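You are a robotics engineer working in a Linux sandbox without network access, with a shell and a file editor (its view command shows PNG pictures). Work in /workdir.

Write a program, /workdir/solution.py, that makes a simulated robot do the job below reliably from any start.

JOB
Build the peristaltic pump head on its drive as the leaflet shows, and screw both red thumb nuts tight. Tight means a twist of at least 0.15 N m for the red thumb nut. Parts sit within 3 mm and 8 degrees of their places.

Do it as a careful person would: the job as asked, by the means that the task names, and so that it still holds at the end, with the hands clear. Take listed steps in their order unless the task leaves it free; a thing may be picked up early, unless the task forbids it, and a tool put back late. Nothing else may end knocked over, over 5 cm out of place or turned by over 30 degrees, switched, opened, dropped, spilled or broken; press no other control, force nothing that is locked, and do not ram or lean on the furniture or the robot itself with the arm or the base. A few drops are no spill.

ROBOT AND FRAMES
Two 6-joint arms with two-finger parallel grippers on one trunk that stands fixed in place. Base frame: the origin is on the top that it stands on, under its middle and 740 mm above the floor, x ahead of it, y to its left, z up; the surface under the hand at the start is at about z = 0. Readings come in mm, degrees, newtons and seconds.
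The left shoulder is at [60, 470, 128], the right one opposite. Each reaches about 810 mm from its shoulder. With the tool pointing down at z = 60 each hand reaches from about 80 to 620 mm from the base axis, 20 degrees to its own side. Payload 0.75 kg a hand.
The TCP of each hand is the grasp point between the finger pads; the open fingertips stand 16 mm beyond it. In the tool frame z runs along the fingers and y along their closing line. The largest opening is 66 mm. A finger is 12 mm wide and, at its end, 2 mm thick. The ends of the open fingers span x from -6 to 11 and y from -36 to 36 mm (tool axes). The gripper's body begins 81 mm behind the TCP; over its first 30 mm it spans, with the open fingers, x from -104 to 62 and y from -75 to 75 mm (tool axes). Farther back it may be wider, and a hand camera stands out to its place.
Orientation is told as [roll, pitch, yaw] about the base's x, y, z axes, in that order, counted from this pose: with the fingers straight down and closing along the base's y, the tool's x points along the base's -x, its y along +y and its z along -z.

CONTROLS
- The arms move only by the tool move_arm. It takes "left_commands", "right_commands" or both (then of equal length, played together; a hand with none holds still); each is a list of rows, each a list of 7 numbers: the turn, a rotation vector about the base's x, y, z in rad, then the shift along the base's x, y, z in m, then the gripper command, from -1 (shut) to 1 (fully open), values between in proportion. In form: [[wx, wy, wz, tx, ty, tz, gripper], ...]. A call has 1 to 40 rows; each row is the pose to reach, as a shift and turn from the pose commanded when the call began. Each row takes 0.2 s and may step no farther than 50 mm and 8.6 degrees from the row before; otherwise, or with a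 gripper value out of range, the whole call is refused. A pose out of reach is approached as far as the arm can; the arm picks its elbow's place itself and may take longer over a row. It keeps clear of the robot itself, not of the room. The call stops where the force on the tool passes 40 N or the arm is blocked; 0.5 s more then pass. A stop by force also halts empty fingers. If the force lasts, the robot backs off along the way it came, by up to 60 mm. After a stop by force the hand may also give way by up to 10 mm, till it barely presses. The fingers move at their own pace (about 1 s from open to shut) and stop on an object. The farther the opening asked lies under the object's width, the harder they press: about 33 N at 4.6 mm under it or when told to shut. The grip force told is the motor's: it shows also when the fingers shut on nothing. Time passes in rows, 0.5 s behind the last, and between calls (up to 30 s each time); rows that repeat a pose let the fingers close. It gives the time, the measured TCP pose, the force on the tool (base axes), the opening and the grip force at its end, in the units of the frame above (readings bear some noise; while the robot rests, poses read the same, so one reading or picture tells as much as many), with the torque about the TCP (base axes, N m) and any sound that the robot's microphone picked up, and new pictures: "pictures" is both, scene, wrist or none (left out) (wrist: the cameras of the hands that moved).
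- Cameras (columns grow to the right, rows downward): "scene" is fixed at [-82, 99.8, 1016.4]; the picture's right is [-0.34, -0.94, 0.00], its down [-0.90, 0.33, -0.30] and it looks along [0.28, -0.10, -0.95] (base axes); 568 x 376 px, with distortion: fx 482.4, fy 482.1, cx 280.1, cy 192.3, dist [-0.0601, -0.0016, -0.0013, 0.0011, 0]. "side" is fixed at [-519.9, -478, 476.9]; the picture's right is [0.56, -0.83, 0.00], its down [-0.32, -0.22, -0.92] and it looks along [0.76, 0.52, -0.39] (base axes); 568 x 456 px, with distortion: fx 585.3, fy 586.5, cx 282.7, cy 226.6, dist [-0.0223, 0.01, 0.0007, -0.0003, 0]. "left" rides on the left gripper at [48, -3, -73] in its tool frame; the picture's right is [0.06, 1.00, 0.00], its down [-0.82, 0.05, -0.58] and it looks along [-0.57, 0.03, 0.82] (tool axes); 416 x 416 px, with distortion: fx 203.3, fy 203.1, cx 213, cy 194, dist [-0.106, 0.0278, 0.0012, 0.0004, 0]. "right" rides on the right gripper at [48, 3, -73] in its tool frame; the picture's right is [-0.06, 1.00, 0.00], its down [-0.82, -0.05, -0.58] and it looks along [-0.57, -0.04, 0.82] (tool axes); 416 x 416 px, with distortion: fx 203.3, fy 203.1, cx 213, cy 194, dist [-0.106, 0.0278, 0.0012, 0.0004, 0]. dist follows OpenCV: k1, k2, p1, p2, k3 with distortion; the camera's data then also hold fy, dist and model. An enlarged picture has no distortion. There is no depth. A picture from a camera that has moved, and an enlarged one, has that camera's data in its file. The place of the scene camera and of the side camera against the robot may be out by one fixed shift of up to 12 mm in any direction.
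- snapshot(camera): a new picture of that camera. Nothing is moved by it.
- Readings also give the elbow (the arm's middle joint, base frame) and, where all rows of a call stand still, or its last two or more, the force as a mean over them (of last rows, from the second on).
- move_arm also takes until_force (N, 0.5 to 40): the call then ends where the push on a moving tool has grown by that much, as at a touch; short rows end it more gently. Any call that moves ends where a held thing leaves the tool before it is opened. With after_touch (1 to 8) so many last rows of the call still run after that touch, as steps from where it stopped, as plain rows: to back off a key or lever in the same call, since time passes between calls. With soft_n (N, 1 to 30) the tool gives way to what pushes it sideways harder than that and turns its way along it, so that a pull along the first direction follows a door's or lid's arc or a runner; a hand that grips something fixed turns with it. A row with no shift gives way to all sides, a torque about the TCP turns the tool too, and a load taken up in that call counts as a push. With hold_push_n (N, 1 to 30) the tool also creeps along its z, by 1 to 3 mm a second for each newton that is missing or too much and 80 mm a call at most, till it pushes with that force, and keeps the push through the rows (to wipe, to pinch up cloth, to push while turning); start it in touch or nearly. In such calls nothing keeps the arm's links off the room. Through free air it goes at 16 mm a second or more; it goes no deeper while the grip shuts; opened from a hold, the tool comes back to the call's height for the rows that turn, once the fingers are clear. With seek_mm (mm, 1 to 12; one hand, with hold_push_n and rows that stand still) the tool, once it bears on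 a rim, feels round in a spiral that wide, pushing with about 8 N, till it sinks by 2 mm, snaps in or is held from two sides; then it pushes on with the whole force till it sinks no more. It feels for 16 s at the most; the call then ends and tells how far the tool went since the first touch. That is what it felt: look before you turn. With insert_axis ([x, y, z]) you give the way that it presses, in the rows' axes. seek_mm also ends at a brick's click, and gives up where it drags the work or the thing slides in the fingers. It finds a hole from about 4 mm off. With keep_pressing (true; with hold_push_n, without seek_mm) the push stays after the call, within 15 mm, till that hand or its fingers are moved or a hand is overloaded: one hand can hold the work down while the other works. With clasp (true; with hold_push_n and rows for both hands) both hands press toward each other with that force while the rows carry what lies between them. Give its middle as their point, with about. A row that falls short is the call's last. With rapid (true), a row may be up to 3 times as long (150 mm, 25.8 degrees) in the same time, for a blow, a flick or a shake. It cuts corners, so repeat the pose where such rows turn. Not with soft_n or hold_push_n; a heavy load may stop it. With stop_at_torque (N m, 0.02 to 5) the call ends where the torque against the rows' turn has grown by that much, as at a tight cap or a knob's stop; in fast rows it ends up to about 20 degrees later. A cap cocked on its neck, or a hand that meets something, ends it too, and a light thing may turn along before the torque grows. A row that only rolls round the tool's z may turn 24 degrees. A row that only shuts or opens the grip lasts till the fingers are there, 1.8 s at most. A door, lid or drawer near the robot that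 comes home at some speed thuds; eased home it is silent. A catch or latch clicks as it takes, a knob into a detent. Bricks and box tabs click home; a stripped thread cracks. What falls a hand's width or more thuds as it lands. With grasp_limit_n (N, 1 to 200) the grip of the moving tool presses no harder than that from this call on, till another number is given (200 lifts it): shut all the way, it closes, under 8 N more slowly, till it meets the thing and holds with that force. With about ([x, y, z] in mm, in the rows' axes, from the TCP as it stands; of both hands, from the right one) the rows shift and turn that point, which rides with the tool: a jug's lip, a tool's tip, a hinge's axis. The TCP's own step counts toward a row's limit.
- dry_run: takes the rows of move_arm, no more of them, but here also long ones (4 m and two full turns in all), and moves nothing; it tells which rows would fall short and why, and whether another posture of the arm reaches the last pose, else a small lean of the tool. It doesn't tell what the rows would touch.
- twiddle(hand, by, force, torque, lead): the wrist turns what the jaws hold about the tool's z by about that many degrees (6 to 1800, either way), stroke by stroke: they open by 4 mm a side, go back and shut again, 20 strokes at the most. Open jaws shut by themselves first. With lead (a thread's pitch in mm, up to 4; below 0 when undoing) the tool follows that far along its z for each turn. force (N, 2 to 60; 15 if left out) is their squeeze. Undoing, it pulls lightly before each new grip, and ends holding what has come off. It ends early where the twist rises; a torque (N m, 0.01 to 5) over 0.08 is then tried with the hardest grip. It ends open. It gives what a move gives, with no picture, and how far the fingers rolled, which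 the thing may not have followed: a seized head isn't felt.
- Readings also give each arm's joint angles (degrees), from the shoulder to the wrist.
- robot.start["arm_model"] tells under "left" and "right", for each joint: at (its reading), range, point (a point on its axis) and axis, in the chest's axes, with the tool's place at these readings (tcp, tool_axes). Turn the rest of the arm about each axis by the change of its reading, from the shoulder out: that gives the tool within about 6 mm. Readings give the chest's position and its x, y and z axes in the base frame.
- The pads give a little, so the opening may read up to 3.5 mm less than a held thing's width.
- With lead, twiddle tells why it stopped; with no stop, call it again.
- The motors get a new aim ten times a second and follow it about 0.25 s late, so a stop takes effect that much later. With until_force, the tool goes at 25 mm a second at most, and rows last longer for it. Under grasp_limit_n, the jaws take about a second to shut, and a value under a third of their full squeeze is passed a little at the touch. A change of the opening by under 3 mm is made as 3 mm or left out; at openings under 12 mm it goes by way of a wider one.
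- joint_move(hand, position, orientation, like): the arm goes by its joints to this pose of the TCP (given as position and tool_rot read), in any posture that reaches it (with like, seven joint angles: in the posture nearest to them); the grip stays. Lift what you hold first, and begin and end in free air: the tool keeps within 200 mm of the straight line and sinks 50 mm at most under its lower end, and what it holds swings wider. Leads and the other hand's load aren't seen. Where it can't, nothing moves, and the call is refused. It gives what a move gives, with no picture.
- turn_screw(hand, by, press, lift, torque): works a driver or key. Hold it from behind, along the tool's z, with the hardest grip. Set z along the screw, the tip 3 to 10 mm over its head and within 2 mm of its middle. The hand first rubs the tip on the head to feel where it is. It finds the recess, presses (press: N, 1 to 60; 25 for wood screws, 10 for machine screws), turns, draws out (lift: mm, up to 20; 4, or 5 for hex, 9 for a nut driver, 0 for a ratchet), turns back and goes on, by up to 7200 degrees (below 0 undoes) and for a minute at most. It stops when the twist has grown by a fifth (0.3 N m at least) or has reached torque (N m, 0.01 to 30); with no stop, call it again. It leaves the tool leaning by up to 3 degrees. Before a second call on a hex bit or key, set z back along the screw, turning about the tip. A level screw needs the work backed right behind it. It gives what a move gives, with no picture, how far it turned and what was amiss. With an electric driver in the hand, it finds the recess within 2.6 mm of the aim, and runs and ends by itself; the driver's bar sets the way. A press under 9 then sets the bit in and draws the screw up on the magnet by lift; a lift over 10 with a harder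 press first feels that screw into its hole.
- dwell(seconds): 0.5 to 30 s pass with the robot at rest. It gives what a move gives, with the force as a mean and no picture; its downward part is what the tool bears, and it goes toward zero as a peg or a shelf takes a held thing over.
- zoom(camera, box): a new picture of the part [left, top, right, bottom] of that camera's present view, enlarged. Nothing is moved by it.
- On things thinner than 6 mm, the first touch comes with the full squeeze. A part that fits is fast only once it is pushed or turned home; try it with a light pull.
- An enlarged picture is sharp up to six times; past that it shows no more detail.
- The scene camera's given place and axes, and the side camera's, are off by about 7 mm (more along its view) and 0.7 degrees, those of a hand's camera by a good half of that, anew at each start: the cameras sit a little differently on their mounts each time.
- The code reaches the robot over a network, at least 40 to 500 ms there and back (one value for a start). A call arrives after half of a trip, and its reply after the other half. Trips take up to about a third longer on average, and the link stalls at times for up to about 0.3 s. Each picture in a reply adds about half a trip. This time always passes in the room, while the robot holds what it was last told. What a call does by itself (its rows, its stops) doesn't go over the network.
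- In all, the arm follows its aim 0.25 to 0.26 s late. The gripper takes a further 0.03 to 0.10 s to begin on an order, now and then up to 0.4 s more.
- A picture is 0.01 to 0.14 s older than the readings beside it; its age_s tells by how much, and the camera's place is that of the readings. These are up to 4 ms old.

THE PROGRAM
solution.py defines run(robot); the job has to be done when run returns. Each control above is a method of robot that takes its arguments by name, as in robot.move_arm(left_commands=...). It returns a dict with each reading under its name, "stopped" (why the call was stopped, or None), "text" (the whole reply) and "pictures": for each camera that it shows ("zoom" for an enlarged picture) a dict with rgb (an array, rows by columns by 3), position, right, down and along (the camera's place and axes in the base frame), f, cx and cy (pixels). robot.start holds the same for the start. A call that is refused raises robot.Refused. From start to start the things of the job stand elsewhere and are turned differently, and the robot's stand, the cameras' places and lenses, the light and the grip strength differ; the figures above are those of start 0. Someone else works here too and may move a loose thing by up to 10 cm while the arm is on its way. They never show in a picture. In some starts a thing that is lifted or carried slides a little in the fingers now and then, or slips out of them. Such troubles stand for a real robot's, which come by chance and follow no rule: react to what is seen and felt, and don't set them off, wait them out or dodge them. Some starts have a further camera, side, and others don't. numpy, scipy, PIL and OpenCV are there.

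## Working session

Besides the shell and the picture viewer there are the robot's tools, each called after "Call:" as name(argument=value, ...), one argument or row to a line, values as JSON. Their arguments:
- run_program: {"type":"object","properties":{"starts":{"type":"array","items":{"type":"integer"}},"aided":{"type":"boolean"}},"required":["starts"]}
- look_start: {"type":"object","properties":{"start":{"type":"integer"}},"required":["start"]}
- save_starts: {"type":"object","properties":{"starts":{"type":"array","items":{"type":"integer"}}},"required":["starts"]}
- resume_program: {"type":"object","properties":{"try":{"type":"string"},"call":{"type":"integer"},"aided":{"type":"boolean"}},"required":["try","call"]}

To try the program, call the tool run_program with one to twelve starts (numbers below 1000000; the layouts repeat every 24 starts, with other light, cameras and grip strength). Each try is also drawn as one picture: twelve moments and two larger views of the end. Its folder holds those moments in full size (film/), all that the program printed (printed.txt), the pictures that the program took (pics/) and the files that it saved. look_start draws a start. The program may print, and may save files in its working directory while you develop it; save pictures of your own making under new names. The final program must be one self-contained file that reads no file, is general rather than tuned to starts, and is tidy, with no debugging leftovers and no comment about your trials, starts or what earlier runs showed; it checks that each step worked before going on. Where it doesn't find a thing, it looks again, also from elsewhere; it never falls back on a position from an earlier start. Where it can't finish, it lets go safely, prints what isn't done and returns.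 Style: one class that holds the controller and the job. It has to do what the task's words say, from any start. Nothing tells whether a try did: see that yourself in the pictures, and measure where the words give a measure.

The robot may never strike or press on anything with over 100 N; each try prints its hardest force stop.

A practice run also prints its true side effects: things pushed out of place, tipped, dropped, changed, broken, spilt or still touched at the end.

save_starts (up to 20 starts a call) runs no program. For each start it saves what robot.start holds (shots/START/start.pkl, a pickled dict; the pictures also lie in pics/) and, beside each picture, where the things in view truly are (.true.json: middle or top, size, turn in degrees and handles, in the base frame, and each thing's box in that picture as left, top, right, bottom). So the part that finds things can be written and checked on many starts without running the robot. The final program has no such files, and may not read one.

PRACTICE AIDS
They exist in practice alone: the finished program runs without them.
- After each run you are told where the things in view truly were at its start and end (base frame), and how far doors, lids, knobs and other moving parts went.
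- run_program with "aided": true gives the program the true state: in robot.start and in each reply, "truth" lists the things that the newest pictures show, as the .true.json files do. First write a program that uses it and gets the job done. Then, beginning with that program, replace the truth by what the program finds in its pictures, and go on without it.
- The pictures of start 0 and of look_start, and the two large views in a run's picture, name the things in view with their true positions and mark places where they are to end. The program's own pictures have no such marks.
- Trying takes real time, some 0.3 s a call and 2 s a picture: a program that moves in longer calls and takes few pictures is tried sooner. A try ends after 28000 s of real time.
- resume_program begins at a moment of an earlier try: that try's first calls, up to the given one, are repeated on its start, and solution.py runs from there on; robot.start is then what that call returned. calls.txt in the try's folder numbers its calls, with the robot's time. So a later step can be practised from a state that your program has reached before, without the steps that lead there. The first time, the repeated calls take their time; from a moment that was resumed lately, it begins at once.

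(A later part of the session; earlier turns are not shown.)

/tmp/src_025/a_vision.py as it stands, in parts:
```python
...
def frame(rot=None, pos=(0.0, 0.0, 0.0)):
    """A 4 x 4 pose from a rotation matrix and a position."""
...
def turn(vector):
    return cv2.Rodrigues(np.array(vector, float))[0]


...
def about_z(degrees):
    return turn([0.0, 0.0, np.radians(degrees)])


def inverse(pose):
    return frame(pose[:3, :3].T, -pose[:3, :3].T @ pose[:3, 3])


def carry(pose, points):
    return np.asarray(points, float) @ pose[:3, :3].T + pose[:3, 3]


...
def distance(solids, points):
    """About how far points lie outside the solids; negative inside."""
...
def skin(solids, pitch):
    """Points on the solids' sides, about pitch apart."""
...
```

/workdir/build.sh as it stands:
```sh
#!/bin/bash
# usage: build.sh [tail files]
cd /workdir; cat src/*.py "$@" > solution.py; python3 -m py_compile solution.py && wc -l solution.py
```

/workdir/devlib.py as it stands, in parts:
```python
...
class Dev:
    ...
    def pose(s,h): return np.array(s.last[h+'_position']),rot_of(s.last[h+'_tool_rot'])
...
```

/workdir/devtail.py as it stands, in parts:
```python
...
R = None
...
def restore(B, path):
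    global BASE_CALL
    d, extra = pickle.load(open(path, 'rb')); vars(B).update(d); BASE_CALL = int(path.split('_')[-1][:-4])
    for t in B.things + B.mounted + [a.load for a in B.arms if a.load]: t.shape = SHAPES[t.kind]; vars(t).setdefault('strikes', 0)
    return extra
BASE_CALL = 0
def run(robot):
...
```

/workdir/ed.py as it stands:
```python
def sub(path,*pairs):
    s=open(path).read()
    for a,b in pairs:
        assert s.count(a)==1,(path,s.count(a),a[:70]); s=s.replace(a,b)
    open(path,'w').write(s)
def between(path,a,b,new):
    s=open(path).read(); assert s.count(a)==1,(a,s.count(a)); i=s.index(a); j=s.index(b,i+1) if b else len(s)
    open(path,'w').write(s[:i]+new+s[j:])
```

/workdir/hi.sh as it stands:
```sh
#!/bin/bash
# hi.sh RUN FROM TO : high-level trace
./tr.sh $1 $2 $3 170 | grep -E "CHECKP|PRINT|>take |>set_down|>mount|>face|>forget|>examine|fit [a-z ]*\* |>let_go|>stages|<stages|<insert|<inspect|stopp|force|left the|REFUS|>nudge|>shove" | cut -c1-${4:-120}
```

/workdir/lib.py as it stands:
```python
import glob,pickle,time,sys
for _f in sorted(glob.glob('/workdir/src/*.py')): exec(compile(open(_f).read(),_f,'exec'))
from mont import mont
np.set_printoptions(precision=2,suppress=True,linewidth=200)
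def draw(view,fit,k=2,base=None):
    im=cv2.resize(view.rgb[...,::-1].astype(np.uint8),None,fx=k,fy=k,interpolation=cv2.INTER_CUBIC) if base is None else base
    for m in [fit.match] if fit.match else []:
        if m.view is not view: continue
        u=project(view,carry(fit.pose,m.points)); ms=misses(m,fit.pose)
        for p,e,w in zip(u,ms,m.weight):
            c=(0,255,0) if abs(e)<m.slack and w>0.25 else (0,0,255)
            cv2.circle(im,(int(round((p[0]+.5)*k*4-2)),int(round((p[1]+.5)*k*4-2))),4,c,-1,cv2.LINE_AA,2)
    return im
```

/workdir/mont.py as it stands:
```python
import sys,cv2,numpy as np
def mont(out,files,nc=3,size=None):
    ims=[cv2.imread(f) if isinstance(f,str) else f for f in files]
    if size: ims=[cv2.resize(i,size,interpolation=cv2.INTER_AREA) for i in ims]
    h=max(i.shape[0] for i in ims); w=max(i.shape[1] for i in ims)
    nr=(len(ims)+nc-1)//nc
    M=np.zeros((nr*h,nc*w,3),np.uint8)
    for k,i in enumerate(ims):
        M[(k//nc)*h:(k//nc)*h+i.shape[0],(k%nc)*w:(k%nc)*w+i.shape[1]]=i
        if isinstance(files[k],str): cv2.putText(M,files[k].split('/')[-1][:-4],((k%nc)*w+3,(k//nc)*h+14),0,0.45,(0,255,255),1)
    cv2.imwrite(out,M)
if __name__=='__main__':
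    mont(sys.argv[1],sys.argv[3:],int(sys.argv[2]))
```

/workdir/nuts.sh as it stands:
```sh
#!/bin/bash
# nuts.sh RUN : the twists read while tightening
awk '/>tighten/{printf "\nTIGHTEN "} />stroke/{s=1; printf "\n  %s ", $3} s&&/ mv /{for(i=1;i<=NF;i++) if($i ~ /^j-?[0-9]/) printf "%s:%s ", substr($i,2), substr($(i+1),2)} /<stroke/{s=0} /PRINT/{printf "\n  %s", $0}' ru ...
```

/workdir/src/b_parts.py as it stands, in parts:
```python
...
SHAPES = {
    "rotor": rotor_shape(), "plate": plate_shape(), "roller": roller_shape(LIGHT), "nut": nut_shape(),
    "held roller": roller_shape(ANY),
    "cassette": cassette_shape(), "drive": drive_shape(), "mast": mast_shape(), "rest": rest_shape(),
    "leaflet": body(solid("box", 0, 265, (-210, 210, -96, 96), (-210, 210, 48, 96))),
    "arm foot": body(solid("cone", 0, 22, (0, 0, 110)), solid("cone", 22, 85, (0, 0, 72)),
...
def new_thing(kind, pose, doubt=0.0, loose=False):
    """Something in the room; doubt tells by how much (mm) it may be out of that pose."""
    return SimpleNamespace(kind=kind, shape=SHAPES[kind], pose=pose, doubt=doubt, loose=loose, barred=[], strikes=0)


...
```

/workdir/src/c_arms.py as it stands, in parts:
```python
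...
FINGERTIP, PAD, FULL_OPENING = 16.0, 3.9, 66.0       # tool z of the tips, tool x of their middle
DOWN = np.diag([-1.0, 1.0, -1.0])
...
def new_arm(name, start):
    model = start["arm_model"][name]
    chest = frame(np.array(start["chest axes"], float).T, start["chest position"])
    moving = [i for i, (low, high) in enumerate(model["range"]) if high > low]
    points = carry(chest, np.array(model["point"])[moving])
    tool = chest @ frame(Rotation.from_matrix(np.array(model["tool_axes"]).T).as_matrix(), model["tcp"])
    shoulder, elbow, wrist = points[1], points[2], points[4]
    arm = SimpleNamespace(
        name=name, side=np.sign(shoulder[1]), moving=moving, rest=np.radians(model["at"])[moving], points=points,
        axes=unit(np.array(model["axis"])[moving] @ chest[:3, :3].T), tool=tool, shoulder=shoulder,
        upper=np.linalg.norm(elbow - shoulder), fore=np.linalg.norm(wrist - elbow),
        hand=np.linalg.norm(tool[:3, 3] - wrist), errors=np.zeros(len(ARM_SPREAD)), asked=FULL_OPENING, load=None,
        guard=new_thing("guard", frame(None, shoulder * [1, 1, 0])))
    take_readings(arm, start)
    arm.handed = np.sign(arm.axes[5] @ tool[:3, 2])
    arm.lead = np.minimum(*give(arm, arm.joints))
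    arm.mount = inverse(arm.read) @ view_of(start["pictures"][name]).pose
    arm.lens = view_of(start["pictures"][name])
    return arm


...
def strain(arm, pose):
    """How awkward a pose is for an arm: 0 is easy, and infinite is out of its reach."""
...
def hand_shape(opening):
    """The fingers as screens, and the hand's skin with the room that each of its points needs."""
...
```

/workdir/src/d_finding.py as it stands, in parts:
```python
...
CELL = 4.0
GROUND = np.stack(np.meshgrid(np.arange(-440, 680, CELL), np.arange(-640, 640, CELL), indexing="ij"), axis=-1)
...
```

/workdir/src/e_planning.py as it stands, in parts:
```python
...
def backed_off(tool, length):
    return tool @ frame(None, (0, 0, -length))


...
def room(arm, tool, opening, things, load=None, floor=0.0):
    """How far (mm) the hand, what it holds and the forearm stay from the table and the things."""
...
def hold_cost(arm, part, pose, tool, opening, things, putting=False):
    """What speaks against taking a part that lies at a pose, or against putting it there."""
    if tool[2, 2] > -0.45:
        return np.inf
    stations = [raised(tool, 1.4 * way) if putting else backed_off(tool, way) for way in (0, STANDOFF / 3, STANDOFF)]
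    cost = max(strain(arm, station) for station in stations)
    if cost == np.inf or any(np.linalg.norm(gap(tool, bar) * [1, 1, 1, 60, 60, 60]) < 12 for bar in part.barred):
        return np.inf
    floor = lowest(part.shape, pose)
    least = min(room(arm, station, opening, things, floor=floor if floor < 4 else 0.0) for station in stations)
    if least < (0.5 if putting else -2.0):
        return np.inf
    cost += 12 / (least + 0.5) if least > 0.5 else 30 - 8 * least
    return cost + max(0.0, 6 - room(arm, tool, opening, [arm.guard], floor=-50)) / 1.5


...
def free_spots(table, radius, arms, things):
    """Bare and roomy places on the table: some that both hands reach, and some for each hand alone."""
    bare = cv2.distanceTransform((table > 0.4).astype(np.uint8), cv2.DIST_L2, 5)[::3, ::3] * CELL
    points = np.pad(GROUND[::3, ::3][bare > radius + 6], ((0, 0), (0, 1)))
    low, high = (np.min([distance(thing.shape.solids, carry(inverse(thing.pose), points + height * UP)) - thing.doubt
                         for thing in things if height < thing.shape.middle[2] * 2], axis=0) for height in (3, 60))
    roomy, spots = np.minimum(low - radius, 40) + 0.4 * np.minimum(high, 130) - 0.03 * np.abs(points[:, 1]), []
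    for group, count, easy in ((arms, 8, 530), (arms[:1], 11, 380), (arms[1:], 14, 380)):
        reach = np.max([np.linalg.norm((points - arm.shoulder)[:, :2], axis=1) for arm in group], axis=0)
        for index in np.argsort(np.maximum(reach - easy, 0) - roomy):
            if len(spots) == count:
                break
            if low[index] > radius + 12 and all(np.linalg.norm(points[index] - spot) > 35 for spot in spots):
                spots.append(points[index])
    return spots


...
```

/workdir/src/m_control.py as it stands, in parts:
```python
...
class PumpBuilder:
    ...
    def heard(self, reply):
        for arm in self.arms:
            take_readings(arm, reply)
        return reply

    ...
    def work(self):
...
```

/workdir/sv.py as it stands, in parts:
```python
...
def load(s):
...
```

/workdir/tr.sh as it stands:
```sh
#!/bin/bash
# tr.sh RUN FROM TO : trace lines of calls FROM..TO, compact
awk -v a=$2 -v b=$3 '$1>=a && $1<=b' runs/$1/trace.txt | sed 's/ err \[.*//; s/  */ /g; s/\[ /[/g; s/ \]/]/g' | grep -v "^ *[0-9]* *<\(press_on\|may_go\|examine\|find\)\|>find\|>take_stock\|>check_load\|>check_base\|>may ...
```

```bash
cd /workdir && export OMP_NUM_THREADS=1 && cat > /tmp/e.py <<'EOF'
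from ed import *
sub('src/e_planning.py',
('''    bare = cv2.distanceTransform((table > 0.4).astype(np.uint8), cv2.DIST_L2, 5)[::3, ::3] * CELL
    points = np.pad(GROUND[::3, ::3][bare > radius + 6], ((0, 0), (0, 1)))
''','''    bare = (table > 0.4).astype(np.uint8)
    whole = cv2.fillConvexPoly(np.zeros_like(bare), cv2.convexHull(cv2.findNonZero(cv2.erode(bare, np.ones((7, 7))))), 1)
    clear, inside = (cv2.distanceTransform(mask, cv2.DIST_L2, 5)[::3, ::3] * CELL for mask in (bare, whole))
    points = np.pad(GROUND[::3, ::3][(clear > radius + 6) & (inside > 120)], ((0, 0), (0, 1)))
'''))
EOF
PYTHONPATH=. python3 /tmp/e.py
cat > q7.py <<'EOF'
from lib import *
ims=[]
for run in sys.argv[1:]:
    S=pickle.load(open('runs/%s/state.pkl'%run,'rb')); cks=sorted(glob.glob('runs/%s/ckpt_*.pkl'%run),key=lambda p:int(p.split('_')[-1][:-4]))
    S,_=pickle.load(open(cks[0],'rb'))
    for t in S['things']: t.shape=SHAPES[t.kind]
    sp=free_spots(S['table'],10,S['arms'],S['things'])
    im=cv2.cvtColor(((S['table']+1)*120).astype(np.uint8),cv2.COLOR_GRAY2BGR)
    for i,p in enumerate(sp): cv2.circle(im,(int((p[1]+640)/4),int((p[0]+440)/4)),3,(0,0,255) if i<8 else (255,0,0),-1)
    ims.append(im[::-1,::-1].copy())
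mont('/tmp/m.png',ims,3)
EOF
python3 q7.py 032_start193 032_start207 032_start211 032_start212 032_start215 029_start146
```

```text
(no output)
```

View /tmp/m.png

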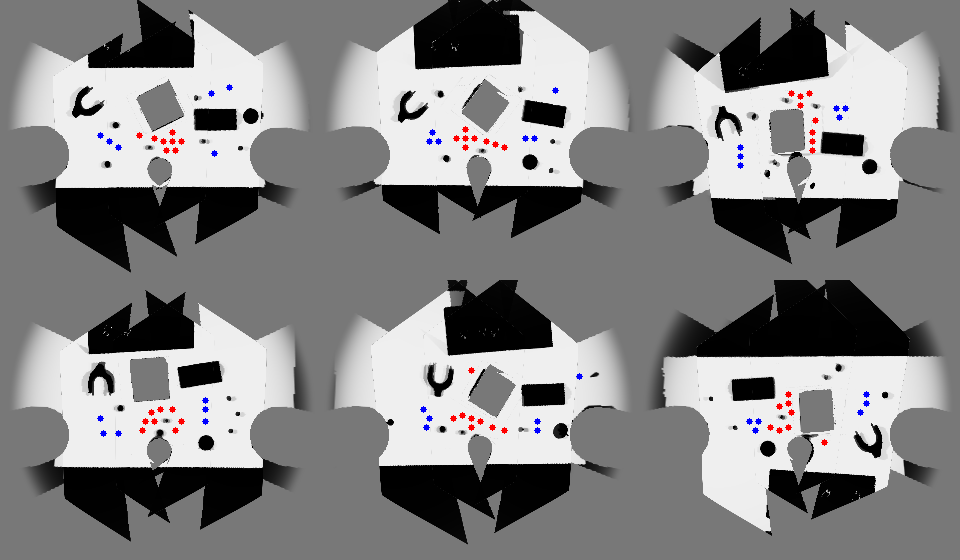

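```bash
cd /workdir
./build.sh devtail.py
```

```text
2007 solution.py
```

Call:
run_program(
  starts=[219,235,239,226,221,224],
)

```text
start 219: the program ran to its end; ended at 683 s after 384 calls; force stops 0; side effects: none; picture: runs/033_start219/film.png
truly, at the start (base frame, mm): pump drive middle [190.0, -8.0, 58.0], turned -91.0 degrees; rotor middle [-39.0, -278.0, 16.0], turned -98.0 degrees; rotor plate middle [204.0, -237.0, 22.0], turned -105.0 degrees; roller middle [-82.0, -62.0, 10.0], turned 116.0 degrees; roller middle [119.0, -237.0, 10.0], turned -113.0 degrees; roller middle [17.0, -77.0, 10.0], turned 163.0 degrees; roller middle [98.0, -279.0, 10.0], turned -123.0 degrees; tube cassette middle [147.0, 216.0, 13.0], turned 133.0 degrees; red thumb nut middle [78.0, -2.0, 7.0], turned -156.0 degrees; red thumb nut middle [-54.0, 141.0, 7.0], turned 25.0 degrees; rotor rest middle [215.0, -195.0, 9.0], turned -105.0 degrees; pump head leaflet middle [451.0, -55.0, 133.0], turned -86.0 degrees
truly, at the end (base frame, mm): pump drive middle [189.0, -8.0, 58.0], turned -91.0 degrees; rotor middle [175.0, -8.0, 85.0], turned -90.0 degrees; rotor plate middle [175.0, -8.0, 99.0], turned 0.0 degrees; roller middle [175.0, 13.0, 85.0], turned -5.0 degrees; roller middle [175.0, -29.0, 85.0], turned -128.0 degrees; roller middle [196.0, -8.0, 85.0], turned -142.0 degrees; roller middle [154.0, -8.0, 85.0], turned 137.0 degrees; tube cassette middle [188.0, -8.0, 79.0], turned -91.0 degrees; red thumb nut middle [78.0, -2.0, 7.0], turned -156.0 degrees; red thumb nut middle [175.0, -8.0, 110.0], turned -83.0 degrees; rotor rest middle [215.0, -195.0, 9.0], turned -105.0 degrees; pump head leaflet middle [451.0, -55.0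, 133.0], turned -86.0 degrees
Gave up: no nut is to be seen that a hand can take. Not done: nut.
done 8

start 235: the program ran to its end; ended at 764 s after 497 calls; force stops 0; side effects: none; picture: runs/033_start235/film.png
truly, at the start (base frame, mm): pump drive middle [147.0, 50.0, 58.0], turned -86.0 degrees; rotor middle [12.0, -282.0, 16.0], turned 24.0 degrees; rotor plate middle [98.0, -215.0, 22.0], turned -94.0 degrees; roller middle [-61.0, -57.0, 10.0], turned 7.0 degrees; roller middle [268.0, 58.0, 10.0], turned 86.0 degrees; roller middle [247.0, -62.0, 10.0], turned 127.0 degrees; roller middle [28.0, 100.0, 10.0], turned 80.0 degrees; tube cassette middle [181.0, 297.0, 13.0], turned -72.0 degrees; red thumb nut middle [207.0, 187.0, 7.0], turned 31.0 degrees; red thumb nut middle [-18.0, 127.0, 7.0], turned 154.0 degrees; pump head leaflet middle [430.0, 112.0, 133.0], turned -80.0 degrees; rotor rest middle [101.0, -172.0, 9.0], turned -94.0 degrees
truly, at the end (base frame, mm): pump drive middle [148.0, 52.0, 58.0], turned -84.0 degrees; rotor middle [135.0, 51.0, 85.0], turned -84.0 degrees; rotor plate middle [134.0, 51.0, 99.0], turned -83.0 degrees; roller middle [114.0, 48.0, 85.0], turned 9.0 degrees; roller middle [132.0, 71.0, 85.0], turned 15.0 degrees; roller middle [155.0, 53.0, 85.0], turned -50.0 degrees; tube cassette middle [148.0, 52.0, 79.0], turned -84.0 degrees; red thumb nut middle [134.0, 51.0, 110.0], turned 33.0 degrees; red thumb nut middle [198.0, 58.0, 99.0], turned 59.0 degrees; rotor rest middle [101.0, -172.0, 9.0], turned -94.0 degrees; pump head leaflet middle [430.0, 112.0, 133.0], turned -80.0 degrees
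the nut isn't made out on its thread
done 9

start 239: the program ran to its end; ended at 802 s after 494 calls; force stops 0; side effects: none; picture: runs/033_start239/film.png
truly, at the start (base frame, mm): pump drive middle [216.0, -50.0, 58.0], turned -122.0 degrees; rotor middle [61.0, -330.0, 29.0], turned 57.0 degrees; rotor plate middle [208.0, -302.0, 22.0], turned -89.0 degrees; roller middle [65.0, 69.0, 10.0], turned 175.0 degrees; roller middle [72.0, -170.0, 10.0], turned -99.0 degrees; roller middle [68.0, -310.0, 10.0], turned -172.0 degrees; roller middle [280.0, -437.0, 10.0], turned -10.0 degrees; tube cassette middle [266.0, 155.0, 13.0], turned 80.0 degrees; red thumb nut middle [77.0, 148.0, 7.0], turned -138.0 degrees; red thumb nut middle [107.0, 355.0, 7.0], turned 32.0 degrees; rotor rest middle [207.0, -258.0, 9.0], turned -89.0 degrees; pump head leaflet middle [478.0, -82.0, 133.0], turned -86.0 degrees
truly, at the end (base frame, mm): pump drive middle [215.0, -51.0, 58.0], turned -123.0 degrees; rotor middle [204.0, -44.0, 85.0], turned -30.0 degrees; rotor plate middle [204.0, -44.0, 99.0], turned -118.0 degrees; roller middle [185.0, -33.0, 85.0], turned -47.0 degrees; roller middle [222.0, -54.0, 85.0], turned -8.0 degrees; roller middle [214.0, -25.0, 85.0], turned 144.0 degrees; roller middle [193.0, -62.0, 85.0], turned 109.0 degrees; tube cassette middle [215.0, -51.0, 79.0], turned -123.0 degrees; red thumb nut middle [204.0, -44.0, 110.0], turned 161.0 degrees; red thumb nut middle [257.0, -78.0, 99.0], turned 95.0 degrees; rotor rest middle [207.0, -258.0, 9.0], turned -89.0 degrees
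done 9

start 226: the program ran to its end; ended at 683 s after 511 calls; force stops 0; side effects: none; picture: runs/033_start226/film.png
truly, at the start (base frame, mm): pump drive middle [223.0, 10.0, 58.0], turned -103.0 degrees; rotor middle [251.0, -346.0, 25.0], turned 170.0 degrees; rotor plate middle [173.0, -223.0, 22.0], turned -90.0 degrees; roller middle [286.0, -349.0, 10.0], turned -43.0 degrees; roller middle [35.0, -267.0, 10.0], turned -26.0 degrees; roller middle [115.0, -325.0, 10.0], turned 44.0 degrees; roller middle [4.0, -105.0, 10.0], turned 86.0 degrees; tube cassette middle [100.0, 218.0, 13.0], turned 87.0 degrees; red thumb nut middle [250.0, 193.0, 7.0], turned 175.0 degrees; red thumb nut middle [6.0, 125.0, 7.0], turned -179.0 degrees; rotor rest middle [173.0, -179.0, 9.0], turned -90.0 degrees
truly, at the end (base frame, mm): pump drive middle [224.0, 10.0, 58.0], turned -103.0 degrees; rotor middle [210.0, 13.0, 85.0], turned -105.0 degrees; rotor plate middle [210.0, 14.0, 99.0], turned -105.0 degrees; roller middle [230.0, 8.0, 85.0], turned -177.0 degrees; roller middle [190.0, 19.0, 85.0], turned 151.0 degrees; roller middle [205.0, -7.0, 85.0], turned 102.0 degrees; tube cassette middle [223.0, 11.0, 79.0], turned -103.0 degrees; red thumb nut middle [210.0, 13.0, 110.0], turned -153.0 degrees; red thumb nut middle [272.0, -1.0, 99.0], turned -21.0 degrees; rotor rest middle [173.0, -179.0, 9.0], turned -90.0 degrees
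the rotor has slipped out of the hand
done 9

start 221: the program ran to its end; ended at 869 s after 511 calls; force stops 0; side effects: none; picture: runs/033_start221/film.png
truly, at the start (base frame, mm): pump drive middle [196.0, 77.0, 58.0], turned 177.0 degrees; rotor middle [1.0, -192.0, 16.0], turned 23.0 degrees; rotor plate middle [287.0, -247.0, 22.0], turned -85.0 degrees; roller middle [-20.0, 192.0, 10.0], turned 155.0 degrees; roller middle [71.0, 173.0, 10.0], turned -21.0 degrees; roller middle [188.0, -277.0, 10.0], turned -111.0 degrees; roller middle [268.0, -55.0, 10.0], turned -142.0 degrees; tube cassette middle [134.0, 273.0, 13.0], turned 16.0 degrees; red thumb nut middle [-2.0, 337.0, 7.0], turned -153.0 degrees; red thumb nut middle [6.0, 142.0, 7.0], turned 68.0 degrees; pump head leaflet middle [497.0, 19.0, 133.0], turned -92.0 degrees; rotor rest middle [283.0, -204.0, 9.0], turned -85.0 degrees
truly, at the end (base frame, mm): pump drive middle [196.0, 78.0, 58.0], turned 177.0 degrees; rotor middle [197.0, 92.0, 85.0], turned 87.0 degrees; rotor plate middle [197.0, 92.0, 99.0], turned 87.0 degrees; roller middle [218.0, 91.0, 85.0], turned -40.0 degrees; roller middle [198.0, 113.0, 85.0], turned -22.0 degrees; roller middle [195.0, 71.0, 85.0], turned -68.0 degrees; roller middle [176.0, 93.0, 85.0], turned -49.0 degrees; tube cassette middle [196.0, 78.0, 79.0], turned 177.0 degrees; red thumb nut middle [197.0, 91.0, 110.0], turned -25.0 degrees; red thumb nut middle [193.0, 28.0, 99.0], turned -47.0 degrees; rotor rest middle [283.0, -204.0, 9.0], turned -85.0 degrees
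done 9

start 224: the program ran to its end; ended at 718 s after 482 calls; force stops 0; side effects: none; picture: runs/033_start224/film.png
truly, at the start (base frame, mm): pump drive middle [225.0, 49.0, 58.0], turned -9.0 degrees; rotor middle [129.0, -98.0, 25.0], turned 28.0 degrees; rotor plate middle [183.0, -194.0, 22.0], turned -84.0 degrees; roller middle [37.0, -108.0, 10.0], turned 14.0 degrees; roller middle [326.0, -281.0, 10.0], turned 90.0 degrees; roller middle [97.0, -318.0, 10.0], turned 171.0 degrees; roller middle [277.0, -243.0, 10.0], turned -168.0 degrees; tube cassette middle [105.0, 238.0, 13.0], turned -174.0 degrees; red thumb nut middle [20.0, 141.0, 7.0], turned 86.0 degrees; red thumb nut middle [191.0, 229.0, 7.0], turned -144.0 degrees; rotor rest middle [178.0, -151.0, 9.0], turned -84.0 degrees; pump head leaflet middle [425.0, 42.0, 133.0], turned -90.0 degrees
truly, at the end (base frame, mm): pump drive middle [225.0, 49.0, 58.0], turned -9.0 degrees; rotor middle [222.0, 35.0, 85.0], turned -99.0 degrees; rotor plate middle [222.0, 35.0, 99.0], turned -9.0 degrees; roller middle [219.0, 15.0, 85.0], turned 20.0 degrees; roller middle [202.0, 39.0, 85.0], turned -104.0 degrees; roller middle [243.0, 32.0, 85.0], turned -60.0 degrees; tube cassette middle [225.0, 48.0, 79.0], turned -9.0 degrees; red thumb nut middle [222.0, 35.0, 110.0], turned 2.0 degrees; red thumb nut middle [232.0, 98.0, 99.0], turned 165.0 degrees; rotor rest middle [178.0, -151.0, 9.0], turned -84.0 degrees; pump head leaflet middle [425.0, 42.0, 133.0], turned -90.0 degrees
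done 9
```

```bash
cd /workdir && ./hi.sh 033_start219 280 400 | tail -40; echo; ./hi.sh 033_start226 20 110 | head -50; for r in 235 239 226 221 224 219; do ./nuts.sh 033_start$r 200 | grep -v "^  nut.*: *$" | awk 'length>0' | grep -E "TIGHT|PRINT|:\.(1[2-9]|[2-9])" ; done
```

```text
339 CHECKPOINT 339
339 >stages nut[79.2 -2.6 -0.8] [[240.5 -9.1 91.5]]
339 <stages <generator object PumpBuilder.stages at 0x7f5f0df117b0>
383 PRINT Gave up: no nut is to be seen that a hand can take. Not done: nut.

 23 fit rotor* 0.59/318 at [176.8 -221.9 16.9] yaw 1.4 tilt 3.3 d [-0.8 -0.3 16.9 2.2 -2.5 1.4]
 23 fit plate* 0.96/287 at [176.7 -222.1 16.5] yaw -0.1 tilt 1.3 d [-0.9 -0.4 4.5 1.3 -0.3 -0.1]
 23 fit rotor* 0.60/324 at [258.8 -345.1 13.3] yaw 11.3 tilt 5.4 d [-1.1 1.6 13.3 -0.9 -5.3 11.3]
 23 fit plate* 0.78/232 at [258.8 -345.1 12.4] yaw -10.6 tilt 3.3 d [-1.2 1.6 0.4 0.3 -3.3 -10.6]
 23 fit rotor* 0.66/346 at [260. -345.6 11.7] yaw -11.9 tilt 22.1 d [4.2 -6.2 -0.3 -31.8 -18.1 -16.2]
 23 fit plate* 0.79/224 at [260.7 -345.8 9.5] yaw -11.1 tilt 20.1 d [4.6 -1. -12.3 -25.8 -17.1 -14.3]
 23 fit nut* 0.26/11 at [257.8 190.9 0.6] yaw 0.0 tilt 0.0 d [4.1 2.8 0.6 0. 0. 0.]
 23 fit nut* 1.00/23 at [252.6 185.6 10.1] yaw -0.6 tilt 98.2 d [-0.4 -9. 0.2 171.8 -0.6 0.3]
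 23 fit nut* 0.96/150 at [7.5 125. -5.3] yaw 0.0 tilt 0.1 d [-1.5 -0.3 -5.3 -0. -0.1 0.]
 23 fit nut* 0.79/123 at [252.5 193.1 -2.9] yaw 0.0 tilt 0.3 d [-0.1 -0.4 -2.9 -0.3 -0.2 0.]
 23 fit roller* 0.95/76 at [119. -325.2 -1.] yaw 0.0 tilt 0.0 d [0.2 -0. -1. -0. 0. 0.]
 23 fit roller* 0.80/102 at [38.1 -267.3 -1.2] yaw -0.0 tilt 0.5 d [1. -0.6 -1.2 0.3 0.4 -0.]
 23 fit roller* 0.76/96 at [8.8 -105.2 -1.3] yaw -0.0 tilt 0.3 d [1.6 0. -1.3 0.3 0.1 -0.]
 23 CHECKPOINT 23
 23 >face [176.7 -222.1 20.5] 90
 25 >examine R plate[176.7 -222.1 16.5]
 26 fit plate* 0.95/278 at [175.6 -223.5 17.2] yaw -0.1 tilt 0.3 d [-1.1 -1.4 0.7 0.2 -0.2 -0.1]
 26 >face [258.5 -345.1 16.4] 90
 27 >examine R plate[258.8 -345.1 12.4]
 28 fit plate* 0.44/128 at [257.5 -346.6 10.] yaw -5.1 tilt 5.8 d [-1.3 -1.4 -2.4 1.9 -5.4 5.5]
 28 fit rotor* 0.32/167 at [258.1 -346.5 6.] yaw 5.2 tilt 3.5 d [3.2 2. 6. 1.4 -3.2 5.2]
 28 fit plate* 0.41/119 at [257.4 -346.6 10.] yaw -5.3 tilt 5.6 d [2.5 1.9 -2. 2.3 -5.1 -5.3]
 28 fit rotor* 0.86/442 at [258.2 -346.7 9.8] yaw -9.8 tilt 21.3 d [7.5 -3.1 -2.2 -24.5 -18.8 -14.2]
 28 fit plate* 0.67/189 at [258.7 -346.9 8.5] yaw -10.2 tilt 20.3 d [7.5 1.9 -13.2 -22.8 -18.2 -13.5]
 28 >take rotor[258.2 -346.7 9.8] .
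 29 >examine R rotor[258.2 -346.7 9.8]
 30 fit rotor* 0.86/443 at [258.3 -347.4 9.6] yaw -9.7 tilt 21.3 d [0.1 -0.7 -0.2 -0.2 0. 0.1]
 30 fit rotor* 0.29/152 at [257.8 -347.4 3.9] yaw -3.7 tilt 2.9 d [6.1 2. 3.9 -0.5 -2.9 -3.7]
 30 fit plate* 0.38/112 at [257.9 -347.3 6.7] yaw -8.9 tilt 5.0 d [6.3 2.1 -5.3 1.4 -4.7 -8.9]
 30 fit rotor* 0.95/125 at [256.2 -347.2 15.3] yaw 177.6 tilt 159.3 d [12.3 -3.4 3.2 151.9 -18.2 25.2]
 30 fit plate* 0.55/150 at [259.7 -347.3 7.] yaw 3.9 tilt 24.7 d [15. 1.8 -14.8 -20.4 -25.1 -0.5]
 36 >let_go R 10.0
 38 PRINT the rotor has slipped out of the hand
 38 >forget rotor[257.2 -348.2 39.]
 38 <inspect False
 38 >face [251.5 -347.6 0.] 240
 40 fit rotor* 0.87/468 at [252. -352.8 -4.2] yaw -16.4 tilt 0.5 d [6.7 3.3 -4.2 0.3 -0.4 -16.4]
 40 fit plate* 0.83/249 at [252.6 -352.6 -7.2] yaw -16.5 tilt 1.1 d [7.4 3.6 -19.2 0.5 -1. -16.5]
 40 fit rotor* 0.64/344 at [250.9 -353.3 -1.3] yaw -25.4 tilt 4.6 d [9.3 -2.1 -13.3 -22.8 9.7 -24.]
 40 fit plate* 0.83/246 at [252.6 -352.7 -7.4] yaw -14.7 tilt 4.6 d [10.6 3.7 -29.2 -19.6 -2. -15.3]
 40 fit roller* 0.89/113 at [289.5 -349.3 -0.4] yaw -0.0 tilt 0.1 d [-1.3 -0.1 -0.4 -0.1 -0. -0.]
 40 >take rotor[252. -352.8 -4.2] .
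 41 >examine R rotor[252. -352.8 -4.2]
 42 fit rotor* 0.88/447 at [250.3 -353.8 -0.7] yaw -16.5 tilt 0.2 d [-1.7 -0.9 3.4 0.1 -0.2 -0.2]
 42 fit rotor* 0.88/449 at [250.3 -353.8 -0.7] yaw -16.6 tilt 0.2 d [6.5 2.8 -0.7 0.1 -0.2 -16.6]
 42 fit plate* 0.60/165 at [250.4 -353.8 -3.] yaw -14.4 tilt 1.3 d [6.6 2.9 -15. 0.5 -1.2 -14.4]
 42 fit rotor* 0.38/51 at [248.5 -354.4 24.6] yaw 39.9 tilt 158.6 d [7.8 -3.3 12.5 167.6 55.1 0.7]
 42 fit plate* 0.59/164 at [250.4 -353.8 -3.] yaw -14.4 tilt 1.2 d [9.3 2.6 -24.8 -19.4 1.4 -14.4]
 49 >mount R drive[213.9 13.2 0.] [[0. 0. 69.2]]
 67 <insert True
TIGHTEN 
  L -148:.02 -127:.03 -105:.05 -82:.04 -61:.02 -39:-.02 -17:-.01 5:.02 27:.02 49:.10 70:.26 76:.26 82:.23 88:.17 
  366    PRINT the nut isn't made out on its thread
  L -151:.14 -145:.09 
  L -145:.13 -140:.22 -134:.34 -128:.24 -122:.17 
TIGHTEN 
  L -145:.05 -123:.05 -101:-.01 -79:.03 -57:.02 -35:-.01 -13:.08 9:.17 15:.13 20:.24 26:.27 32:.23 38:.24 43:.23 
TIGHTEN 
  L -142:.04 -121:.02 -99:.01 -77:.04 -55:.07 -33:.03 -12:.01 10:.18 16:.24 21:.36 27:.31 
TIGHTEN 
  R -141:.03 -120:.06 -98:.01 -77:.00 -55:.06 -33:.20 -27:.22 -22:.29 -16:.31 
   38    PRINT the rotor has slipped out of the hand
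TIGHTEN 
  L -141:.02 -120:.03 -98:.02 -77:.07 -55:.05 -33:.16 -27:.09 
  L -146:.23 -140:.15 
  L -150:.28 -144:.24 -138:.23 -132:.11 
  L -141:.22 -135:.17 -129:.11 
TIGHTEN 
  L -143:.04 -121:.04 -99:.05 -77:-.02 -56:.21 -51:.23 -44:.23 -38:.16 
  L -147:.15 -142:.25 -136:.31 -130:.25 -124:.18 
TIGHTEN 
  L -142:.10 -121:.02 -99:.02 -78:.02 -56:.03 -34:.03 -12:.03 9:.06 31:.15 37:.22 43:.27 48:.29 
TIGHTEN 
  L -148:.02 -127:.01 -105:.07 -84:.13 -78:.17 -72:.20 -67:.26 -61:.29 -55:.30 
TIGHTEN 
  L -146:.02 -124:.05 -102:.00 -80:.00 -58:-.01 -36:.05 -14:.01 8:.04 29:.05 50:.19 56:.32 62:.39 
TIGHTEN 
  L -146:.07 -125:.01 -103:.02 -81:.02 -59:-.01 -37:.05 -15:.05 6:.20 12:.28 18:.21 25:.16 
  L -145:.24 -139:.34 -134:.26 
TIGHTEN 
  L -143:.06 -121:.05 -99:.06 -77:.06 -55:.00 -34:.07 -12:.04 10:.01 32:-.01 54:.00 75:.25 81:.25 87:.31 93:.30 
  383  PRINT Gave up: no nut is to be seen that a hand can take. Not done: nut.
```

```bash
cd /workdir && export OMP_NUM_THREADS=1 && cat > q8.py <<'EOF'
from lib import *
from scipy.optimize import minimize
S,_=pickle.load(open('runs/033_start219/ckpt_339.pkl','rb'))
for t in S['things']: t.shape=SHAPES[t.kind]; print(t.kind,t.pose[:3,3],t.doubt)
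nut=[t for t in S['things'] if t.kind=='nut' and t.loose][0]; things=[t for t in S['things'] if t is not nut and not(t.kind=='nut')]
bare=[t if t is not S['drive'] else new_thing('drive',t.pose) for t in things]
def tool(yaw,lean,side,across,depth=5):
    rot=about_z(yaw)@turn([np.radians(side),0,0])@turn([0,np.radians(lean),0])@DOWN
    return frame(rot,nut.pose[:3,3]+[0,0,9.5]-rot@[across,0,FINGERTIP-depth])
for name,T in (('full',things),('bare',bare)):
  for side in (0,8,-8,15,-15):
    res=[]
    for yaw in range(0,360,5):
      for lean in range(-60,61,5):
        for across in (1.5,6):
          t=tool(yaw,lean,side,across,4); res.append((room(S['arms'][0],t,30,T,floor=-3),yaw,lean,across,[round(strain(a,t),1) for a in S['arms']]))
    res.sort(reverse=True); print(name,side,[(round(r[0],1),*r[1:]) for r in res if min(r[4])<9][:4],flush=True)
EOF
python3 q8.py 2>&1 | sed 's/np.float64//g'
```

```text
mast [ 1.94 -2.23  1.44] 1.5
arm foot [  59.39 -471.18    0.  ] 3.0
arm foot [ 60.61 471.38   0.  ] 3.0
drive with cassette [176.46  -9.36  -0.43] 0.0
leaflet [452. -56.   0.] 10.0
rest [ 213.85 -195.99    0.51] 1.5
nut [79.2  -2.62 -0.85] 0.0
nut [176.93  -8.64 103.02] 0.0
full 0 [((-0.3), 0, 5, 1.5, [(0.0), (0.0)]), ((-0.6), 355, 5, 1.5, [(0.0), (0.0)]), ((-1.3), 350, 5, 1.5, [(0.0), (0.0)]), ((-1.3), 5, 5, 1.5, [(0.0), (0.0)])]
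full 8 [((-2.4), 355, 5, 6, [(0.0), (0.0)]), ((-2.6), 0, 5, 1.5, [(0.0), (0.0)]), ((-2.7), 355, 5, 1.5, [(0.0), (0.0)]), ((-2.7), 350, 5, 1.5, [(0.0), (0.0)])]
full -8 [((-2.4), 5, 5, 6, [(0.0), (0.0)]), ((-2.7), 15, 5, 1.5, [(0.0), (0.0)]), ((-2.7), 10, 5, 1.5, [(0.0), (0.0)]), ((-2.7), 5, 5, 1.5, [(0.0), (0.0)])]
full 15 [((-2.3), 340, 10, 1.5, [(0.0), (0.0)]), ((-2.7), 345, 10, 1.5, [(0.1), (0.0)]), ((-2.7), 165, 5, 1.5, [(0.0), (0.0)]), ((-2.8), 170, 0, 6, [(0.0), (0.0)])]
full -15 [((-2.2), 190, 0, 6, [(0.0), (0.0)]), ((-2.4), 20, 10, 1.5, [(0.0), (0.0)]), ((-2.4), 15, 10, 1.5, [(0.0), (0.1)]), ((-2.4), 10, 10, 1.5, [(0.0), (0.1)])]
bare 0 [((-0.3), 0, 5, 1.5, [(0.0), (0.0)]), ((-0.6), 355, 5, 1.5, [(0.0), (0.0)]), ((-1.3), 350, 5, 1.5, [(0.0), (0.0)]), ((-1.3), 5, 5, 1.5, [(0.0), (0.0)])]
bare 8 [((-2.4), 355, 5, 6, [(0.0), (0.0)]), ((-2.6), 0, 5, 1.5, [(0.0), (0.0)]), ((-2.7), 355, 5, 1.5, [(0.0), (0.0)]), ((-2.7), 350, 5, 1.5, [(0.0), (0.0)])]
bare -8 [((-2.4), 5, 5, 6, [(0.0), (0.0)]), ((-2.7), 15, 5, 1.5, [(0.0), (0.0)]), ((-2.7), 10, 5, 1.5, [(0.0), (0.0)]), ((-2.7), 5, 5, 1.5, [(0.0), (0.0)])]
bare 15 [((-2.2), 170, 0, 6, [(0.0), (0.0)]), ((-2.3), 345, 10, 1.5, [(0.1), (0.0)]), ((-2.3), 340, 10, 1.5, [(0.0), (0.0)]), ((-2.5), 350, 10, 1.5, [(0.1), (0.0)])]
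bare -15 [((-2.2), 190, 0, 6, [(0.0), (0.0)]), ((-2.4), 20, 10, 1.5, [(0.0), (0.0)]), ((-2.4), 15, 10, 1.5, [(0.0), (0.1)]), ((-2.4), 10, 10, 1.5, [(0.0), (0.1)])]
```

```bash
cd /workdir && export OMP_NUM_THREADS=1 && cat >> q8.py <<'EOF'
EOF
python3 - <<'EOF' 2>&1 | sed 's/np.float64//g'
src=open('q8.py').read().split("for name,T")[0].replace("; print(t.kind,t.pose[:3,3],t.doubt)","")
exec(src)
for aside in (0,10,-10,19,-19):
    res=[]
    for yaw in range(0,360,15):
      for lean in (0,4,-4,7,-7,15,-15):
        for across in (1.5,6):
          t=tool(yaw,lean,0,across,5)@frame(None,(0,aside,0)); o=28+2*abs(aside)
          res.append((min(room(S['arms'][0],backed_off(t,b),o,things,floor=-3) for b in (0,15,45)),yaw,lean,across,[round(strain(a,t),1) for a in S['arms']]))
    res.sort(reverse=True); print(aside,[(round(r[0],1),*r[1:4]) for r in res if min(r[4])<9][:5],flush=True)
EOF
```

```text
0 [((-2.2), 0, 4, 1.5), ((-2.4), 0, 4, 6), ((-2.8), 0, 7, 1.5), ((-3.1), 345, 4, 1.5), ((-3.9), 15, 4, 1.5)]
10 [((-2.3), 0, 4, 1.5), ((-2.4), 0, 4, 6), ((-2.7), 0, 7, 1.5), ((-4.0), 15, 4, 1.5), ((-4.1), 0, 7, 6)]
-10 [((-2.2), 0, 4, 1.5), ((-2.4), 0, 4, 6), ((-2.8), 0, 7, 1.5), ((-3.9), 345, 4, 1.5), ((-4.4), 0, 7, 6)]
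19 [((-2.3), 0, 4, 1.5), ((-2.4), 0, 4, 6), ((-2.6), 0, 7, 1.5), ((-4.1), 0, 7, 6), ((-4.6), 345, -4, 6)]
-19 [((-2.2), 0, 4, 1.5), ((-2.4), 0, 4, 6), ((-2.8), 0, 7, 1.5), ((-4.4), 0, 7, 6), ((-5.2), 345, 4, 1.5)]
```

```bash
cd /workdir && export OMP_NUM_THREADS=1 && python3 - <<'EOF' 2>&1 | sed 's/np.float64//g'
src=open('q8.py').read().split("for name,T")[0].replace("; print(t.kind,t.pose[:3,3],t.doubt)","")
exec(src)
def why(t,o):
    h=hand_shape(o); P=carry(t,h.skin); out=[]
    for th in things:
        d=distance(th.shape.solids,carry(inverse(th.pose),P)); m=d-h.room-th.doubt; i=m.argmin()
        if m[i]<8: out.append('%s %.1f raw %.1f tool%s base%s'%(th.kind[:5],m[i],d[i],h.skin[i].round(),P[i].round()))
    return out
for aside,lean in ((0,0),(0,4),(0,7),(19,0),(19,4),(19,-4)):
    for b in (0,15,45): print(aside,lean,b,why(backed_off(tool(0,lean,0,1.5,5)@frame(None,(0,aside,0)),b),28+2*aside))
EOF
```

```text
0 0 0 ['mast -6.7 raw -0.2 tool[ 63.   0. -86.] base[ 18.  -3. 106.]', 'drive -1.2 raw 3.8 tool[-98.   0. -99.] base[179.  -3. 119.]']
0 0 15 ['mast -4.0 raw 2.5 tool[ 63.   0. -86.] base[ 18.  -3. 121.]']
0 0 45 ['mast 7.3 raw 13.8 tool[ 63.   0. -86.] base[ 18.  -3. 151.]']
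0 4 0 ['mast -2.2 raw 4.3 tool[ 63.  10. -86.] base[ 25.   7. 110.]', 'drive 1.2 raw 4.2 tool[-29. -42. -50.] base[114. -45.  67.]']
0 4 15 ['mast 1.7 raw 7.9 tool[ 55. -10. -75.] base[ 33. -13. 113.]', 'drive 6.1 raw 11.1 tool[-98. -11. -99.] base[187. -14. 126.]']
0 4 45 []
0 7 0 ['mast 0.5 raw 7.0 tool[ 63.  10. -86.] base[ 30.   7. 112.]', 'drive -2.8 raw 2.2 tool[-105.  -22.  -99.] base[198. -25. 105.]']
0 7 15 ['mast 7.3 raw 13.4 tool[ 55. -10. -75.] base[ 38. -13. 115.]', 'drive 4.4 raw 7.4 tool[-29. -42. -50.] base[119. -45.  80.]']
0 7 45 []
19 0 0 ['mast -6.7 raw -0.2 tool[ 63. -10. -86.] base[ 18.   6. 106.]', 'drive -1.6 raw 3.4 tool[-98. -22. -99.] base[179.  -6. 119.]']
19 0 15 ['mast -2.3 raw 4.2 tool[ 63. -10. -86.] base[ 18.   6. 121.]']
19 0 45 []
19 4 0 ['mast -2.3 raw 4.2 tool[ 63.   0. -86.] base[ 25.  16. 110.]', 'drive 1.2 raw 4.2 tool[-29. -61. -50.] base[114. -45.  67.]']
19 4 15 ['mast 1.7 raw 7.9 tool[ 55. -10. -75.] base[ 33.   6. 113.]', 'drive 6.2 raw 11.2 tool[-98. -22. -99.] base[187.  -6. 126.]']
19 4 45 []
19 -4 0 ['mast -10.8 raw -4.3 tool[ 63. -10. -86.] base[ 11.   6. 101.]', 'drive 5.1 raw 10.1 tool[-98. -22. -99.] base[171.  -6. 125.]']
19 -4 15 ['mast -10.6 raw -4.1 tool[ 63. -10. -86.] base[ 10.   6. 116.]']
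19 -4 45 ['mast -2.5 raw 4.0 tool[ 63. -10. -86.] base[  8.   6. 146.]']
```

```bash
cd /workdir && export OMP_NUM_THREADS=1 && cat t_res.py; grep -n "barred" src/*.py | cut -c1-150
```

```text
RESUME = True
def dev(B):
    restore(B, '/workdir/runs/030_start173/ckpt_322.pkl'); B.heard(R.start)
    B.tighten(B.mounted[-1]); B.done += 1
    B.work(); print('done', B.done)
src/b_parts.py:153:    return SimpleNamespace(kind=kind, shape=SHAPES[kind], pose=pose, doubt=doubt, loose=loose, barred=[], strikes=0)
src/e_planning.py:71:    if cost == np.inf or any(np.linalg.norm(gap(tool, bar) * [1, 1, 1, 60, 60, 60]) < 12 for bar in part.barred):
src/m_control.py:44:        self.barred = []            # poses of a tool that have come to nothing since a part was last taken
src/m_control.py:58:        part.barred = self.barred
src/m_control.py:148:        self.barred.append(tool)
src/m_control.py:150:        self.barred.pop()
src/m_control.py:421:            self.barred.append(expected)
src/m_control.py:429:            self.barred.append(tool)
src/m_control.py:439:                self.barred.clear()
src/m_control.py:445:        self.barred.append(tool)
src/m_control.py:470:            self.barred.append(goal)
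```

```bash
cd /workdir && export OMP_NUM_THREADS=1 && cat > /tmp/e.py <<'EOF'
from ed import *
sub('src/b_parts.py',(', barred=[], strikes=0',', strikes=0'))
sub('src/e_planning.py',('for bar in part.barred)','for bar in arm.barred)'),('(0.5 if putting else -2.0)','(0.5 if putting else -3.5)'))
sub('src/c_arms.py',('''        guard=new_thing("guard", frame(None, shoulder * [1, 1, 0])))
''','''        guard=new_thing("guard", frame(None, shoulder * [1, 1, 0])),
        barred=[])                # poses of the tool that have come to nothing since a part was last taken
'''))
s=open('src/m_control.py').read()
s=s.replace("        self.barred = []            # poses of a tool that have come to nothing since a part was last taken\n","").replace("        part.barred = self.barred\n","")
s=s.replace("                self.barred.clear()\n","                for either in self.arms:\n                    either.barred.clear()\n").replace("self.barred","arm.barred")
open('src/m_control.py','w').write(s)
sub('devtail.py',("    return extra\n","    for a in B.arms: vars(a).setdefault('barred', [])\n    return extra\n"))
EOF
PYTHONPATH=. python3 /tmp/e.py
cat > t_res.py <<'EOF'
RESUME = True
def dev(B):
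    restore(B, '/workdir/runs/033_start219/ckpt_339.pkl'); B.heard(R.start)
    B.work(); print('done', B.done)
EOF
./build.sh devtail.py t_res.py
```

```text
2012 solution.py
```

Call:
resume_program(
  try="033_start219",
  call=339,
)

```text
start 219: the program ran to its end; ended at 807 s after 180 calls; force stops 0; side effects: none; picture: runs/034_start219/film.png
truly, at the start (base frame, mm): pump drive middle [190.0, -8.0, 58.0], turned -91.0 degrees; rotor middle [-39.0, -278.0, 16.0], turned -98.0 degrees; rotor plate middle [204.0, -237.0, 22.0], turned -105.0 degrees; roller middle [-82.0, -62.0, 10.0], turned 116.0 degrees; roller middle [119.0, -237.0, 10.0], turned -113.0 degrees; roller middle [17.0, -77.0, 10.0], turned 163.0 degrees; roller middle [98.0, -279.0, 10.0], turned -123.0 degrees; tube cassette middle [147.0, 216.0, 13.0], turned 133.0 degrees; red thumb nut middle [78.0, -2.0, 7.0], turned -156.0 degrees; red thumb nut middle [-54.0, 141.0, 7.0], turned 25.0 degrees; rotor rest middle [215.0, -195.0, 9.0], turned -105.0 degrees; pump head leaflet middle [451.0, -55.0, 133.0], turned -86.0 degrees
truly, at the end (base frame, mm): pump drive middle [191.0, -10.0, 58.0], turned -93.0 degrees; rotor middle [176.0, -9.0, 85.0], turned -92.0 degrees; rotor plate middle [177.0, -9.0, 99.0], turned -2.0 degrees; roller middle [177.0, 11.0, 85.0], turned -7.0 degrees; roller middle [176.0, -30.0, 85.0], turned -130.0 degrees; roller middle [197.0, -10.0, 85.0], turned -144.0 degrees; roller middle [156.0, -9.0, 85.0], turned 135.0 degrees; tube cassette middle [190.0, -10.0, 79.0], turned -93.0 degrees; red thumb nut middle [241.0, -13.0, 99.0], turned 161.0 degrees; red thumb nut middle [177.0, -9.0, 110.0], turned -85.0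 degrees; rotor rest middle [215.0, -195.0, 9.0], turned -105.0 degrees; pump head leaflet middle [451.0, -55.0, 133.0], turned -86.0 degrees
done 9
```

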